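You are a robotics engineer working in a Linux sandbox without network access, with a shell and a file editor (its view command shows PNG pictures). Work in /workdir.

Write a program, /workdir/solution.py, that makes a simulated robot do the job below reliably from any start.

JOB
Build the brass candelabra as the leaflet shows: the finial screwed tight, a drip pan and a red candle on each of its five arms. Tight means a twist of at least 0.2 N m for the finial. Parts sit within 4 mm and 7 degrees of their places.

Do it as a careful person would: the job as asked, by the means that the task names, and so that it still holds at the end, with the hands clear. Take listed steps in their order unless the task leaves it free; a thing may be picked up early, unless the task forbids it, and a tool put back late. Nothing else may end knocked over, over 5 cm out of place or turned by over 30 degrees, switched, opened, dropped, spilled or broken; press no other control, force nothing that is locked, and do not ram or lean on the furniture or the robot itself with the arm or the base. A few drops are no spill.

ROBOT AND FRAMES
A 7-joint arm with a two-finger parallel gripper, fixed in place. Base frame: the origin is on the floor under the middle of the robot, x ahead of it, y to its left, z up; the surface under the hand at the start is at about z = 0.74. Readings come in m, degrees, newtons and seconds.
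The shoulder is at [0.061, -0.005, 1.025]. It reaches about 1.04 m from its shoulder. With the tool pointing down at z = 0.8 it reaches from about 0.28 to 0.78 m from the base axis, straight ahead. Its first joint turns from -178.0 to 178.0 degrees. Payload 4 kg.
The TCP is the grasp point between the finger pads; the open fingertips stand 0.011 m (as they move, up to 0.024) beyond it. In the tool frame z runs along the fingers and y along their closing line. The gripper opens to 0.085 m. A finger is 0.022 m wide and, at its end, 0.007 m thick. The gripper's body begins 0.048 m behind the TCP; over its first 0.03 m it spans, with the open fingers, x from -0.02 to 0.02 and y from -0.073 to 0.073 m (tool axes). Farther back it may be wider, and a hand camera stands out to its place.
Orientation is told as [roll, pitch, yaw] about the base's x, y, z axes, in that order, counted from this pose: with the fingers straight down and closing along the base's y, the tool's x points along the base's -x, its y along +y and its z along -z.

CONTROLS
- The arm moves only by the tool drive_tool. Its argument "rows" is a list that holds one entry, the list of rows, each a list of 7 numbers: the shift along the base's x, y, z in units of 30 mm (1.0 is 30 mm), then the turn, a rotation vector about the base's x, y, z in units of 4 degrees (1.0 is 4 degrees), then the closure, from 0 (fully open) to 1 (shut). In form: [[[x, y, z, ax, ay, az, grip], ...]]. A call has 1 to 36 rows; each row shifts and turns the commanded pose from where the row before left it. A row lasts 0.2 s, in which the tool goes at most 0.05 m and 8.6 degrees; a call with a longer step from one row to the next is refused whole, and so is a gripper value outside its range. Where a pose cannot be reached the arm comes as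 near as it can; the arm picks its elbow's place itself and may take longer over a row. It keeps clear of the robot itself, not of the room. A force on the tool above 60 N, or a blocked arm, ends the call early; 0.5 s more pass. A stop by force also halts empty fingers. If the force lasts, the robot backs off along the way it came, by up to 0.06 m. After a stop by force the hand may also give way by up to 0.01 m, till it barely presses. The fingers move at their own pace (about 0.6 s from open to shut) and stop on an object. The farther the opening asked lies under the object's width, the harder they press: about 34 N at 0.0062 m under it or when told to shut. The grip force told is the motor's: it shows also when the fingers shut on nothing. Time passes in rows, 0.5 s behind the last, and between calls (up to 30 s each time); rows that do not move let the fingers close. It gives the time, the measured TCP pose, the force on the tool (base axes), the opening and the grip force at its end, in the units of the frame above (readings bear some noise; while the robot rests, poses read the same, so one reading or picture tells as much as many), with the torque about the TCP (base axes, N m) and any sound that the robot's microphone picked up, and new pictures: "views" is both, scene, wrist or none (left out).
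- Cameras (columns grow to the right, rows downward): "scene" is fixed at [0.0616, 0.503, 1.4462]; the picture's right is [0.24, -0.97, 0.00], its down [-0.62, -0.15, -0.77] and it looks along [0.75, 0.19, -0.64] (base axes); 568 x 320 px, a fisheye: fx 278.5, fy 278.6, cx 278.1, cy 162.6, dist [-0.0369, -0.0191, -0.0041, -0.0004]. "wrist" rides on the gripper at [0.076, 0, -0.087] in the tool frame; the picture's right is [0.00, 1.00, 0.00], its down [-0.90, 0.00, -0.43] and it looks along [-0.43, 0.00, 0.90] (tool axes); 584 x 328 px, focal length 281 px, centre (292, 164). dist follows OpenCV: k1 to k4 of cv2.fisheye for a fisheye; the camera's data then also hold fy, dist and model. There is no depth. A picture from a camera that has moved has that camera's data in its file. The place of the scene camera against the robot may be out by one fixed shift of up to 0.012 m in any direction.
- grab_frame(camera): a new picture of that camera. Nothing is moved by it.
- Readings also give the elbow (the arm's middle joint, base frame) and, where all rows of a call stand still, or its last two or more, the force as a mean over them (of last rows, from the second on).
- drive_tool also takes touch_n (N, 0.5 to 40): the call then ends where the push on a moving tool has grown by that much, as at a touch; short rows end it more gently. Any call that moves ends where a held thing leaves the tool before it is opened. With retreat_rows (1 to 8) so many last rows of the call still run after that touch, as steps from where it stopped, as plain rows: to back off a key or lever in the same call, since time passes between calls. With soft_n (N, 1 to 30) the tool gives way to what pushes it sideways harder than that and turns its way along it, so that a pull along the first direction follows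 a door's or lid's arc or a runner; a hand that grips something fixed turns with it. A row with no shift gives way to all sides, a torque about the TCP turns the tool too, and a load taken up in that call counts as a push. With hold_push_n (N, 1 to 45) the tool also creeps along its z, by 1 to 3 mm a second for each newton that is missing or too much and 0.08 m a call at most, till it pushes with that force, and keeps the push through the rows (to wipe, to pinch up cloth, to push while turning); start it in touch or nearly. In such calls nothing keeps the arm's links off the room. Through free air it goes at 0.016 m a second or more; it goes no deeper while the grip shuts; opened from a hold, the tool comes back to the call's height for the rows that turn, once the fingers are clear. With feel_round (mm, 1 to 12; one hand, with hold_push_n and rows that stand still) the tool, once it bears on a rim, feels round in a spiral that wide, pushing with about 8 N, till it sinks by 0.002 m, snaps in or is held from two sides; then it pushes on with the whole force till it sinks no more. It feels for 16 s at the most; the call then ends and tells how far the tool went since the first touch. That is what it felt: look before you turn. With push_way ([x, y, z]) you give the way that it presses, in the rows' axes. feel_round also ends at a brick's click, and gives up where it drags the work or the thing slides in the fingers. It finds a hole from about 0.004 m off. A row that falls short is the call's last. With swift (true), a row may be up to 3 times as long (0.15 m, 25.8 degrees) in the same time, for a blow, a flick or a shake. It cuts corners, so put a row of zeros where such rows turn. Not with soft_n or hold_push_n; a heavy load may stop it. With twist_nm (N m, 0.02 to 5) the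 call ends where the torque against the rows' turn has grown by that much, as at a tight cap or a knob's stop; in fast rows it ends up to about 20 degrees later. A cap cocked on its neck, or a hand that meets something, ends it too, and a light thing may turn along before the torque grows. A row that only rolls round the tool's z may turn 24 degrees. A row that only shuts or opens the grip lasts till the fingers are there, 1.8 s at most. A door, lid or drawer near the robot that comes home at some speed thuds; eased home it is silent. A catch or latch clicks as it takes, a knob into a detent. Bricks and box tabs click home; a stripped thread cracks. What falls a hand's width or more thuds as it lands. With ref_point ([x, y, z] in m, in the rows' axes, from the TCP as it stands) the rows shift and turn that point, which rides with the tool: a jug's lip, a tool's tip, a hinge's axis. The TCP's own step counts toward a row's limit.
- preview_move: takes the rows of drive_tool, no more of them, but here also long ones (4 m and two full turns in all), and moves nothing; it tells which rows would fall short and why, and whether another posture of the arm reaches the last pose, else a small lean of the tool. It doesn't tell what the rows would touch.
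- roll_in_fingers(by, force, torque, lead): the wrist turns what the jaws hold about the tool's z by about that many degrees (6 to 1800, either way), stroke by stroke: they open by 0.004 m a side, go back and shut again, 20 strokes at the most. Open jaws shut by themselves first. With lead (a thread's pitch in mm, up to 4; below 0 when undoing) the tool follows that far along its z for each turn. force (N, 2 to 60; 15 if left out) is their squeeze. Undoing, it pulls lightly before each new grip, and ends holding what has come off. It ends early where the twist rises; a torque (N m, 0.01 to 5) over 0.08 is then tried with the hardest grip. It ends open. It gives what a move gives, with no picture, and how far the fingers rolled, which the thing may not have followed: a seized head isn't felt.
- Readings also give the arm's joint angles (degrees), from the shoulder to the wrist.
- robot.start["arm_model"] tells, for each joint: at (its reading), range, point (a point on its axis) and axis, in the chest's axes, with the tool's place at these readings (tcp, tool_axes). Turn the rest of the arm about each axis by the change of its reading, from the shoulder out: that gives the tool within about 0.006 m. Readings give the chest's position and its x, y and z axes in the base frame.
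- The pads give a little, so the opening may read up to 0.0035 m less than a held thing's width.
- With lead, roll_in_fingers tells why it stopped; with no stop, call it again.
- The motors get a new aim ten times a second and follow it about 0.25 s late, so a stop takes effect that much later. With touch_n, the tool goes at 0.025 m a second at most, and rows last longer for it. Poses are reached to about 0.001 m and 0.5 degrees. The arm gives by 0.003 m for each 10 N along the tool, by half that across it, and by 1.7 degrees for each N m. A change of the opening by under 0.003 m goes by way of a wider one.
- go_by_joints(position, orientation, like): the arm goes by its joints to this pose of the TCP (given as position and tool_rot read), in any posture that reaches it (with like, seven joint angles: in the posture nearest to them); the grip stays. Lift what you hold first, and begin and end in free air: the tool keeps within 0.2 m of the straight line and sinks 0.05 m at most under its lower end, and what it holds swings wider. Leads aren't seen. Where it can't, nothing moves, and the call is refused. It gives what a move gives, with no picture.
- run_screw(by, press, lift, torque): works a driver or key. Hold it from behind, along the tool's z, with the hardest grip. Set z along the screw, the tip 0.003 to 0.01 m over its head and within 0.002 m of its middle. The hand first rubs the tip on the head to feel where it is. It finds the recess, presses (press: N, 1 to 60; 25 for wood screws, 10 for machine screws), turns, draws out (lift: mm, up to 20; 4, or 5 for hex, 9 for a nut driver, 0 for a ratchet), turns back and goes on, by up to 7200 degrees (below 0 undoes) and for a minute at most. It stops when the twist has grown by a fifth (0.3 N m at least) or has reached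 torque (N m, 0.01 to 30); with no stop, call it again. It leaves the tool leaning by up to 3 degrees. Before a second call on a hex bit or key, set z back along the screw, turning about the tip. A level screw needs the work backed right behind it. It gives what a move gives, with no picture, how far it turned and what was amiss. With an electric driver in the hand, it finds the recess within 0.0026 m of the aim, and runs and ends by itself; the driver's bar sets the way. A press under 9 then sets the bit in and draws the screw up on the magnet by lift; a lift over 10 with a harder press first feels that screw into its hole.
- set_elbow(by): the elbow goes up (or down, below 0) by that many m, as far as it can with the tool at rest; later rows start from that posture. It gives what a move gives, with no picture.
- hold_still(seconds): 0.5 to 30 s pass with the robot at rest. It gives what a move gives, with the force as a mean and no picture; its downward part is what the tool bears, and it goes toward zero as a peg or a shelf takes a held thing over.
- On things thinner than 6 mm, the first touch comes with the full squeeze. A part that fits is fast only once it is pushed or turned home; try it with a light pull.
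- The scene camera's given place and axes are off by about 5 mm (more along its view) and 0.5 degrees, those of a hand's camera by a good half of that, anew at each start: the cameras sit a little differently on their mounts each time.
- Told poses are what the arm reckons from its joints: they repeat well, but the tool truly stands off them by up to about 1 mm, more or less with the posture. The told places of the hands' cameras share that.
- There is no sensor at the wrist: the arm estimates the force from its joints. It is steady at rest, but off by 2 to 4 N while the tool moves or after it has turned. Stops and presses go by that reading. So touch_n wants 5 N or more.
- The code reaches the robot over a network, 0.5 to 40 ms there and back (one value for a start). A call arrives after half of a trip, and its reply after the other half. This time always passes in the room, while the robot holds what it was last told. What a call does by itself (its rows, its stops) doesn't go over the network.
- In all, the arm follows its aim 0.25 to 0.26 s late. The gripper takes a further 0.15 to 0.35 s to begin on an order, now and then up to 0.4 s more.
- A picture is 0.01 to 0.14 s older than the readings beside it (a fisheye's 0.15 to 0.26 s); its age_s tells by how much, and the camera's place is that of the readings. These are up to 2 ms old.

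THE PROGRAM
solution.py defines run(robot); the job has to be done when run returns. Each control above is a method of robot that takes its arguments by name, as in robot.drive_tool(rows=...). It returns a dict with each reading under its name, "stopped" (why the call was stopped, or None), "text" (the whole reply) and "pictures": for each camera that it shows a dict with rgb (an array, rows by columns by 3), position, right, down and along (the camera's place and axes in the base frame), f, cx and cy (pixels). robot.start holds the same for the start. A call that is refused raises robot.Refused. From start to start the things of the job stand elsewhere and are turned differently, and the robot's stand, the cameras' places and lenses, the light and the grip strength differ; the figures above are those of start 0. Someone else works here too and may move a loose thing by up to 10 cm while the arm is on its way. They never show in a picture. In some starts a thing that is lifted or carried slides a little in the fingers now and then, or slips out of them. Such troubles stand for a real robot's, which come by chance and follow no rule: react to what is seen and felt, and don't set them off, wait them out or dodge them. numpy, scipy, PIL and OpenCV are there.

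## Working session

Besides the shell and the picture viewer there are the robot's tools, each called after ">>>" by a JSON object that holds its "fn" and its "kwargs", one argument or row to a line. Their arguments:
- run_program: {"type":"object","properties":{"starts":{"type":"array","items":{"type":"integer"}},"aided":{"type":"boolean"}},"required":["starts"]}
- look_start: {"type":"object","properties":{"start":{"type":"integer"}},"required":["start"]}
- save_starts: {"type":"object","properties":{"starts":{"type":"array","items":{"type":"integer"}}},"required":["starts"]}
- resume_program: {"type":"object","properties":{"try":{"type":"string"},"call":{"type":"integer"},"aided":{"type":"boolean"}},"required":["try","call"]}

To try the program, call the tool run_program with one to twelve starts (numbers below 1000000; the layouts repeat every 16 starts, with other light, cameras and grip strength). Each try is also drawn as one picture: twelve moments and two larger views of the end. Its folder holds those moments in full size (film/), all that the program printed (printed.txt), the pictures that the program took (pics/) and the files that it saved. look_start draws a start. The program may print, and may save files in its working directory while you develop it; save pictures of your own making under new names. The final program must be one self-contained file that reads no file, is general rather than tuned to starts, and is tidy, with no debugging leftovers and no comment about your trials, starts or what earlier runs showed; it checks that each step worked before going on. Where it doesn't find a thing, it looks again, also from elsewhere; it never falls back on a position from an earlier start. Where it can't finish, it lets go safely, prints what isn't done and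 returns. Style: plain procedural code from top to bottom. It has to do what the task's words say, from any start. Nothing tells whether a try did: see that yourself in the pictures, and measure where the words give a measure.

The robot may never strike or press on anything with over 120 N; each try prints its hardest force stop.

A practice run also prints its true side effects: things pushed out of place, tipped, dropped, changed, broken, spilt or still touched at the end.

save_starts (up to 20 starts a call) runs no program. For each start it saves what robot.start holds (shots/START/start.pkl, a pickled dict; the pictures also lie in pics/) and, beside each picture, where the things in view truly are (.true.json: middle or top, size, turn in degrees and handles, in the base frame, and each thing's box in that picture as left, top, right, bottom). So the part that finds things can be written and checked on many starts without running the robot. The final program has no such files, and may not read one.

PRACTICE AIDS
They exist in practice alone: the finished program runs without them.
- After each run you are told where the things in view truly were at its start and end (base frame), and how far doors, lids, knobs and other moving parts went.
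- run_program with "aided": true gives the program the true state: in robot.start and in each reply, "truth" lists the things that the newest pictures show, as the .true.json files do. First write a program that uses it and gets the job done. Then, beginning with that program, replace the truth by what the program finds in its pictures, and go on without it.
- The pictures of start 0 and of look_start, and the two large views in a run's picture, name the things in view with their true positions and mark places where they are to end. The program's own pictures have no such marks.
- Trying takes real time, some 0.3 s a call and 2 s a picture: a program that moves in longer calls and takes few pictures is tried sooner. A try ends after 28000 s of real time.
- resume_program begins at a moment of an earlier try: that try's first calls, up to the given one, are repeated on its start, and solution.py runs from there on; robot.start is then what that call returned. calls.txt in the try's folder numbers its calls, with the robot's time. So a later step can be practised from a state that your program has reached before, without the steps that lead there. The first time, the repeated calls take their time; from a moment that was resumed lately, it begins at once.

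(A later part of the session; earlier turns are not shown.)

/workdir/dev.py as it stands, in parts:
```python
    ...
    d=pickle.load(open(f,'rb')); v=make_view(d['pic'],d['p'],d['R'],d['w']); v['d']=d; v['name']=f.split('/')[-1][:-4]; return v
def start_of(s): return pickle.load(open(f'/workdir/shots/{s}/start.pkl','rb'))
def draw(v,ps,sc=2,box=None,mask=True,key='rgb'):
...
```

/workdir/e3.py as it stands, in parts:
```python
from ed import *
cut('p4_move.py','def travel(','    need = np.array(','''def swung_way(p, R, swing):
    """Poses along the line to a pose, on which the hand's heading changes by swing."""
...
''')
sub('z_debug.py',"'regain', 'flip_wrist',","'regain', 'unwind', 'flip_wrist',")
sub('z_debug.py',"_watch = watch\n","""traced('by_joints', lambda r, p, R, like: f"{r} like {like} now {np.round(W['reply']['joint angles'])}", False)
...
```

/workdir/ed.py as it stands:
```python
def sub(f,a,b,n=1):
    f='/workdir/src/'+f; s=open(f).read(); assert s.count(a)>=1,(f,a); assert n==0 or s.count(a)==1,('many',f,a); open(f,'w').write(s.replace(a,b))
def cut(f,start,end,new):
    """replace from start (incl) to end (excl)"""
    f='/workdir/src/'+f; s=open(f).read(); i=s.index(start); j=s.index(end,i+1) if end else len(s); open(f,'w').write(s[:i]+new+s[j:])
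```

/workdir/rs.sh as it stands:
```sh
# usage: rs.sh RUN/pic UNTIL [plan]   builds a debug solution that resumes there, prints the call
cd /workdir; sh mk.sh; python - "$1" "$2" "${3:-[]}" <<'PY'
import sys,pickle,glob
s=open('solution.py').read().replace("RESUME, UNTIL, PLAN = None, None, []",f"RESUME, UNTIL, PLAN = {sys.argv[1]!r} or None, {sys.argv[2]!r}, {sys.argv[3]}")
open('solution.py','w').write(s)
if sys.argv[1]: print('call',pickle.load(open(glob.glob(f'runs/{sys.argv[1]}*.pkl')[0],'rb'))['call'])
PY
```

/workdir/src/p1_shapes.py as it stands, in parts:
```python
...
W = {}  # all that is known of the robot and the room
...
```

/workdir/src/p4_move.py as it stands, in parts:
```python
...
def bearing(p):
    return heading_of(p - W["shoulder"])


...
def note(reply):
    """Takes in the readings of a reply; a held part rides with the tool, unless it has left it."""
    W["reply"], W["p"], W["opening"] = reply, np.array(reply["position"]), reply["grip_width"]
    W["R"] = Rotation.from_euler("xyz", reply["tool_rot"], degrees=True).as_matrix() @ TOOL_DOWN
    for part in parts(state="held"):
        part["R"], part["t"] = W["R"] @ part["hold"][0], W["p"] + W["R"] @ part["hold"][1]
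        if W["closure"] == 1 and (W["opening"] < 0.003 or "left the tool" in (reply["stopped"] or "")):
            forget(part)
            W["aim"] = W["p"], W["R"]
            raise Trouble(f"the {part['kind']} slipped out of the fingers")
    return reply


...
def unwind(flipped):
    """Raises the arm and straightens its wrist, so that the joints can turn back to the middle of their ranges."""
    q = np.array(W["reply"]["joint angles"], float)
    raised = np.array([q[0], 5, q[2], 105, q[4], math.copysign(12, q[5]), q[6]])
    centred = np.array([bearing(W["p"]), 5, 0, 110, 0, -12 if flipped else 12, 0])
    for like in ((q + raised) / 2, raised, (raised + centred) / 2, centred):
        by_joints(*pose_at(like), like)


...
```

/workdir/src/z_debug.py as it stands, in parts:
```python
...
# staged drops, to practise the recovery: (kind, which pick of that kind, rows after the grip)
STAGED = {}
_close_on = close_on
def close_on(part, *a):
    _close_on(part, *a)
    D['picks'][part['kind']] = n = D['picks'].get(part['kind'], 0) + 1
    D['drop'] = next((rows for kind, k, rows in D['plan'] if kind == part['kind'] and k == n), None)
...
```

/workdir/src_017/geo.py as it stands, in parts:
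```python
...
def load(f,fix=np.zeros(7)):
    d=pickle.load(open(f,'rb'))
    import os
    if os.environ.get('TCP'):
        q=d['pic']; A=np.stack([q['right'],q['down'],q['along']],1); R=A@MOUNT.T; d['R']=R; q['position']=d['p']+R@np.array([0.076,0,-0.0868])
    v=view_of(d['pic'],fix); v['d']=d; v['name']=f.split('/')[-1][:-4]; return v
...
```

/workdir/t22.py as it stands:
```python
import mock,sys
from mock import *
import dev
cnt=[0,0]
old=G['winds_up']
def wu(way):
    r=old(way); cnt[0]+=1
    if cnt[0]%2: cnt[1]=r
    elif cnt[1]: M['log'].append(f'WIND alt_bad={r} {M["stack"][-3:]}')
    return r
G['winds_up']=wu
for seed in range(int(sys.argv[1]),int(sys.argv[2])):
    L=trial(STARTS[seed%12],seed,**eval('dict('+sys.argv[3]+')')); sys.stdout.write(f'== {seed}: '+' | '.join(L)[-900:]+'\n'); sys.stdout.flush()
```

>>> {"fn": "run_program", "kwargs": {
  "starts": [0],
  "aided": true
}}

```text
start 0: the program ran to its end; ended at 79 s after 25 calls; force stops 0; side effects: none; picture: runs/019_start0/film.png
truly, at the start (base frame, m): candelabra foot middle [0.303, 0.576, 0.837], turned -55.0 degrees; thick baluster middle [0.188, 0.428, 0.767], turned -45.0 degrees; five socket hub middle [0.134, 0.475, 0.751], turned -66.0 degrees; hub cover middle [0.232, 0.335, 0.745], turned -24.0 degrees; slim baluster middle [0.275, 0.446, 0.762], turned -39.0 degrees; candelabra arm middle [0.054, 0.802, 0.791], turned 46.0 degrees; drip pan middle [0.401, 0.487, 0.745], turned -68.0 degrees; dinner candle middle [0.489, 0.453, 0.803], turned -36.0 degrees; candelabra arm middle [0.088, 0.769, 0.791], turned 46.0 degrees; drip pan middle [0.455, 0.367, 0.745], turned -60.0 degrees; dinner candle middle [0.528, 0.426, 0.803], turned -36.0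 degrees; candelabra arm middle [0.122, 0.737, 0.791], turned 46.0 degrees; drip pan middle [0.539, 0.275, 0.745], turned -63.0 degrees; dinner candle middle [0.566, 0.398, 0.803], turned -36.0 degrees; candelabra arm middle [0.155, 0.704, 0.791], turned 46.0 degrees; drip pan middle [0.31, 0.288, 0.745], turned -46.0 degrees
truly, at the end (base frame, m): candelabra foot middle [0.303, 0.576, 0.837], turned -55.0 degrees; thick baluster middle [0.188, 0.428, 0.767], turned -45.0 degrees; five socket hub middle [0.134, 0.475, 0.751], turned -66.0 degrees; hub cover middle [0.232, 0.335, 0.745], turned -24.0 degrees; slim baluster middle [0.275, 0.446, 0.762], turned -39.0 degrees; candelabra arm middle [0.054, 0.802, 0.791], turned 46.0 degrees; drip pan middle [0.401, 0.487, 0.745], turned -68.0 degrees; dinner candle middle [0.489, 0.453, 0.803], turned -36.0 degrees; candelabra arm middle [0.088, 0.769, 0.791], turned 46.0 degrees; drip pan middle [0.455, 0.367, 0.745], turned -60.0 degrees; dinner candle middle [0.528, 0.426, 0.803], turned -36.0 degrees; candelabra arm middle [0.122, 0.737, 0.791], turned 46.0 degrees; drip pan middle [0.539, 0.275, 0.745], turned -63.0 degrees; dinner candle middle [0.566, 0.398, 0.803], turned -36.0 degrees; candelabra arm middle [0.155, 0.704, 0.791], turned 46.0 degrees; drip pan middle [0.31, 0.288, 0.745], turned -46.0 degrees
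['stopped', 'text', 'time_s', 'position', 'tool_rot', 'force', 'mean force', 'ft_torque', 'grip_width', 'grip_force', 'joint angles', 'elbow', 'chest position', 'chest axes', 'fingers rolled', 'strokes', 'truth', 'pictures'] 0.0
wound [ 50.  15. -41.  89.  90.  47. -16.] [0.3 0.6 1.3]
after [64. 22. -2. 91.  4. 47. -8.] [0.3 0.5 1. ] 19.7
wound [  60.   24.   40.   96. -169.   90.  172.] [0.5 0.4 1.5]
after [64. 22. -2. 91.  3. 47. -7.] [0.3 0.5 1. ] 45.6
wound [ 102.   29.   63.  102. -164.  -80. -170.] [0.3 0.2 1. ]
after [66. 22.  0. 91.  3. 46. -7.] [0.3 0.5 1. ] 76.7
Not done: thick baluster (0 of 1 on), hub (0 of 1 on), arms (0 of 5 on), hub cover (0 of 1 on), slim baluster (0 of 1 on), finial (0 of 1 on), drip pans (0 of 5 on), candles (0 of 5 on), tightening the finial
mounted 0 tight False time 78.5
```

```bash
cd /workdir && sed 's/  */ /g' runs/019_start0/log.txt | cut -c1-160; (timeout 560 python t22.py 0 8 "" > o1.txt &  timeout 560 python t22.py 6 12 "slip=dict(arm=.3,pan=.1,thick=.3),slide=.1" > o2.txt; wait); cut -c1-330 o1.txt; sed 's/>> Setback: //g; s/slipped out of the fingers/slip/g' o2.txt | rev | cut -c1-420 | rev
```

```text
 cwd /workdir/runs/019_start0 []
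 3.8 # 2 fingers rolled: 0.0 | stopped: the jaws are shut, and hold nothing F [1.0, -0.2, -1.5] w 0.0
 12.2 < by_joints True like [ 47.1 14. -44. 90.5 90.3 47.8 -15.8] now [ 50. 15. -41. 89. 90. 47. -16.]
 12.2 < by_joints False like [ 80. 5. -60. 105. 170. 12. -170.] now [ 50. 15. -41. 89. 90. 47. -16.]
 12.2 < by_joints False like [ 64.8 22.4 -50.5 94.6 130.2 58.6 -92.9] now [ 50. 15. -41. 89. 90. 47. -16.]
 12.2 < by_joints False like [ 80. 30. -60. 100. 170. 70. -170.] now [ 50. 15. -41. 89. 90. 47. -16.]
 12.2 > regain [ 300. 500. 1000.] h60/l20
 18.8 < by_joints True like [65.4 19.8 0. 83. 2.2 57.3 -6.2] now [64. 20. -2. 83. 3. 57. -7.]
 24.9 < by_joints True like [ 61.9 13.7 18.9 97.9 -83. 29.5 82. ] now [ 58. 13. 14. 98. -81. 28. 81.]
 29.1 < by_joints True like [ 60. 5. 40. 105. -170. 12. 172.] now [ 88. 6. 72. 106. -149. 14. 149.]
 31.6 < by_joints True like [ 74. 15.7 56.2 100.7 -159.4 51.8 160.5] now [ 75. 13. 56. 102. -158. 51. 162.]
 34.3 < by_joints True like [ 60. 25. 40. 95. -170. 90. 172.] now [ 60. 24. 40. 96. -169. 90. 172.]
 34.3 > regain [ 300. 500. 1000.] h60/l20
 44.7 < by_joints True like [65.4 19.8 0. 83. 2.2 57.3 -6.2] now [64. 20. -1. 83. 3. 57. -7.]
 50.5 < by_joints True like [ 82. 13.7 29.2 97.8 -80.8 17.6 -88.7] now [ 79. 13. 25. 98. -79. 16. -89.]
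 55.5 < by_joints True like [ 100. 5. 60. 105. -165. -12. -170.] now [ 102. 2. 61. 107. -157. -12. -176.]
 57.9 < by_joints True like [ 100.9 16.2 60.5 103.3 -160.9 -46. -173.2] now [ 103. 14. 62. 105. -159. -46. -174.]
 60.6 < by_joints True like [ 100. 30. 60. 100. -165. -80. -170.] now [ 102. 29. 63. 102. -164. -80. -170.]
 60.6 > regain [ 300. 500. 1000.] h60/l20
 75.8 < by_joints True like [65.4 19.8 0. 83. 2.2 57.3 -6.2] now [65. 20. 0. 83. 2. 57. -5.]
 76.7 > leave
 78.5 end; real 69 cpu 1 MB 87
== 0: put pan tilt 0 at [0.11 0.49 0.74] lean 20 flip False | >> The candelabra is built. | sim 309 cpu 10 unreach 0 [] awkward 0 []
== 1: put finial tilt 0 at [0.13 0.47 0.74] lean 0 flip False | put slim tilt 0 at [0.09 0.55 0.74] lean 20 flip False | >> The candelabra is built. | sim 308 cpu 11 unreach 0 [] awkward 0 []
== 2: put finial tilt 0 at [0.15 0.45 0.74] lean 0 flip False | pick_oddly | >> The candelabra is built. | sim 296 cpu 23 unreach 0 [] awkward 0 []
== 3: put finial tilt 0 at [0.11 0.49 0.74] lean 0 flip False | >> The candelabra is built. | sim 300 cpu 12 unreach 0 [] awkward 0 []
== 4: put finial tilt 0 at [0.15 0.45 0.74] lean 0 flip False | >> The candelabra is built. | sim 310 cpu 11 unreach 0 [] awkward 0 []
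== 5: put pan tilt 0 at [0.53 0.33 0.74] lean 25 flip False | >> The candelabra is built. | sim 308 cpu 16 unreach 0 [] awkward 0 []
== 6: put finial tilt 0 at [0.07 0.53 0.74] lean 0 flip False | put slim tilt 0 at [0.03 0.61 0.74] lean 20 flip False | put pan tilt 0 at [0.39 0.33 0.74] lean 25 flip False | >> The candelabra is built. | sim 318 cpu 17 unreach 0 [] awkward 0 []
== 7: put finial tilt 0 at [0.09 0.51 0.74] lean 0 flip False | put pan tilt 0 at [0.09 0.61 0.74] lean 25 flip False | >> The candelabra is built. | sim 320 cpu 13 unreach 0 [] awkward 0 []bash: rev: command not found
bash: rev: command not found
```

```bash
cd /workdir && python - <<'EOF'
from ed import *
sub('p4_move.py','np.array([q[0], 5, q[2], 105, q[4],','np.array([q[0], 12, q[2], 100, q[4],')
sub('p4_move.py','np.array([bearing(W["p"]), 5, 0, 110, 0,','np.array([bearing(W["p"]), 12, 0, 100, 0,')
for l in open('o2.txt'): print(l.replace('>> Setback: ','').replace('slipped out of the fingers','slip').strip()[-450:])
import pickle
print({s:tuple(pickle.load(open(f'shots/{s}/start.pkl','rb'))['position'][:2]) for s in range(16)})
EOF
grep -h -B3 "!! .*slipped" runs/01[57]_*/log.txt | grep "stopped in row\|heard\|!!" | sed 's/  */ /g; s/the held thing left the tool; the commanded pose is now the measured one//; s/F \[.*//; s/slipped out of the fingers//' | paste - - | cut -c1-120
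```

```text
== 6: put finial tilt 0 at [0.07 0.53 0.74] lean 0 flip False | put slim tilt 0 at [0.03 0.61 0.74] lean 20 flip False | put pan tilt 0 at [0.39 0.33 0.74] lean 25 flip False | slide arm -10 | level_arm | slide arm -44 | level_arm | drop pan tilt 0 at [0.48 0.31 0.74] | the pan slip. | drop pan tilt 0 at [0.44 0.33 0.74] | the pan slip. | >> The candelabra is built. | sim 418 cpu 21 unreach 0 [] awkward 0 []
m tilt 97 at [0.34 0.89 0.76] | the arm slip. | pushed arm [0.04 0.03 0.  ] | there was no room to grip the arm. | pushed arm [ 0.04 -0.03  0.  ] | there was no room to grip the arm. | pushed arm [-0.03 -0.04  0.  ] | there was no room to grip the arm. | pick_oddly | put arm tilt 80 at [-0.01  0.71  0.75] lean 23 flip False | turn_hub | pick_oddly | plug_in_by_cup | turn_hub | >> The candelabra is built. | sim 520 cpu 50 unreach 0 [] awkward 0 []
 drop arm tilt 97 at [0.17 0.91 0.76] | the arm slip. | there was no room to grip the arm. | there was no room to grip the arm. | there was no room to grip the arm. | there was no room to grip the arm. | there was no room to grip the arm. | >> Not done: arms (4 of 5 on), hub cover (0 of 1 on), slim baluster (0 of 1 on), finial (0 of 1 on), drip pans (0 of 5 on), candles (0 of 5 on), tightening the finial | sim 324 cpu 30 unreach 0 [] awkward 0 []
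drop arm tilt 97 at [0.26 0.7  0.76] | the arm slip. | turn_hub | pick_oddly | drop arm tilt 97 at [0.03 0.54 0.76] | the arm slip. | pick_oddly | put arm tilt 99 at [0.64 0.25 0.76] lean 15 flip False | pick_oddly | put arm tilt 81 at [0.17 0.54 0.76] lean 15 flip False | turn_hub | pick_oddly | plug_in_by_cup | turn_hub | pick_oddly | plug_in_by_cup | turn_hub | pick_oddly | >> The candelabra is built. | sim 651 cpu 59 unreach 0 [] awkward 0 []
0.53 0.17 0.74] lean 20 flip False | drop arm tilt 97 at [0.18 0.78 0.76] | the arm slip. | slide arm -57 | level_arm | turn_hub | pick_oddly | plug_in_by_cup | slide arm 39 | turn_hub | drop pan tilt 0 at [0.41 0.44 0.74] | the pan slip. | slide pan 4 | drop pan tilt 180 at [0.32 0.42 0.75] | the pan slip. | pick_oddly | put pan tilt 63 at [0.35 0.35 0.78] lean 75 flip True | >> The candelabra is built. | sim 500 cpu 26 unreach 0 [] awkward 0 []
.76] lean 15 flip False | pick_oddly | drop arm tilt 97 at [0.01 0.6  0.76] | the arm slip. | pick_oddly | slide arm -22 | put arm tilt 99 at [0.11 0.49 0.76] lean 25 flip False | pick_oddly | put arm tilt 81 at [-0.01  0.56  0.76] lean 15 flip False | turn_hub | pick_oddly | plug_in_by_cup | turn_hub | pick_oddly | plug_in_by_cup | turn_hub | slide slim 13 | slide candle -1 | >> The candelabra is built. | sim 541 cpu 52 unreach 0 [] awkward 0 []
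{0: (0.4475, 0.2473), 1: (0.4475, 0.308), 2: (0.4364, 0.1445), 3: (0.4643, 0.2818), 4: (0.4167, 0.1941), 5: (0.1189, 0.4247), 6: (-0.0389, 0.3742), 7: (0.4379, 0.1404), 8: (0.4884, 0.2387), 9: (0.4689, 0.2071), 10: (0.2787, 0.366), 11: (0.2893, 0.3256), 12: (0.2466, 0.3848), 13: (0.1846, 0.4208), 14: (0.5233, 0.1639), 15: (0.4454, 0.3109)}
 77.8 !! travel the thick  w 0.0	 98.3 !! travel the hub  w 0.0
 63.0 !! travel the thick  w 0.0	 855.4 # 403 stopped in row 4:  
 855.4 !! travel the pan  w 0.0 shut 0.0551	 963.5 # 463 heard: thud | stopped in row 10:  
 963.5 !! travel the pan  w 0.0 shut 0.0549	 363.5 # 200 stopped in row 7:  
 363.5 !! travel the arm  w 0.0 shut 0.012	 706.0 # 367 heard: thud | stopped in row 11:  
 706.0 !! travel the cover  w 0.0 shut 0.0515	 383.4 # 216 stopped in row 7:  
 383.4 !! pick_arm the arm  w 0.0 shut 0.0121	 284.9 # 140 stopped in row 6:  
 284.9 !! travel the arm  w 0.0 shut 0.012	 885.5 # 406 heard: thud | stopped in row 8:  
 885.5 !! travel the pan  w 0.0 shut 0.0549	 983.5 # 466 stopped in row 3:  
 983.5 !! travel the pan  w 0.0 shut 0.0531	 269.0 # 144 stopped in row 7:  
 269.0 !! travel the arm  w 0.0 shut 0.012	1393.5 # 624 heard: thud | stopped in row 6:  
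1393.5 !! travel the pan  w 0.0 shut 0.0548	 217.5 !! pick the finial  w 0.0 shut 0.0265
 638.2 # 349 stopped in row 3:  	 638.2 !! pick the cover  w 0.0 shut 0.0484
 807.9 # 437 heard: thud | stopped in row 9:  	 807.9 !! travel the slim  w 0.0 shut 0.0255
1029.1 !! travel the slim  w 0.0 shut 0.0239	 722.5 # 314 stopped in row 2:  
 722.5 !! travel the pan  w 0.0 shut 0.0555	 914.0 # 426 stopped in row 7:  
 914.0 !! travel the pan  w 0.0 shut 0.0555	
```

```bash
cd /workdir && python - <<'EOF'
from ed import *
import pickle,random
r=random.Random(5); S={}
rows=[8,9,10,11,12,13,14,15,16,12,10,14]
for k,s in enumerate([0,1,2,3,4,5,7,8,10,12,13,14]):
    key=tuple(pickle.load(open(f'shots/{s}/start.pkl','rb'))['position'][:2])
    a=r.choice([1,2]); b=r.choice([3,4,5])
    S[key]=[('arm',a,rows[k]),('arm',b,rows[(k*5+3)%12])]
    print(s,S[key])
sub('z_debug.py','STAGED = {}','STAGED = '+repr(S))
sub('z_debug.py',"    _close_on(part, *a)\n","    _close_on(part, *a); D['drop'] = None\n    if part['kind'] == 'arm' and 'pick_arm' not in D['stack']: return\n")
EOF
sh rs.sh "" arm
```

```text
0 [('arm', 2, 8), ('arm', 5, 11)]
1 [('arm', 2, 9), ('arm', 5, 16)]
2 [('arm', 1, 10), ('arm', 4, 9)]
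3 [('arm', 1, 11), ('arm', 5, 14)]
4 [('arm', 1, 12), ('arm', 3, 14)]
5 [('arm', 1, 13), ('arm', 4, 12)]
7 [('arm', 2, 14), ('arm', 3, 12)]
8 [('arm', 2, 15), ('arm', 5, 10)]
10 [('arm', 1, 16), ('arm', 5, 15)]
12 [('arm', 1, 12), ('arm', 3, 8)]
13 [('arm', 1, 10), ('arm', 4, 13)]
14 [('arm', 2, 14), ('arm', 3, 10)]
2291 solution.py
```

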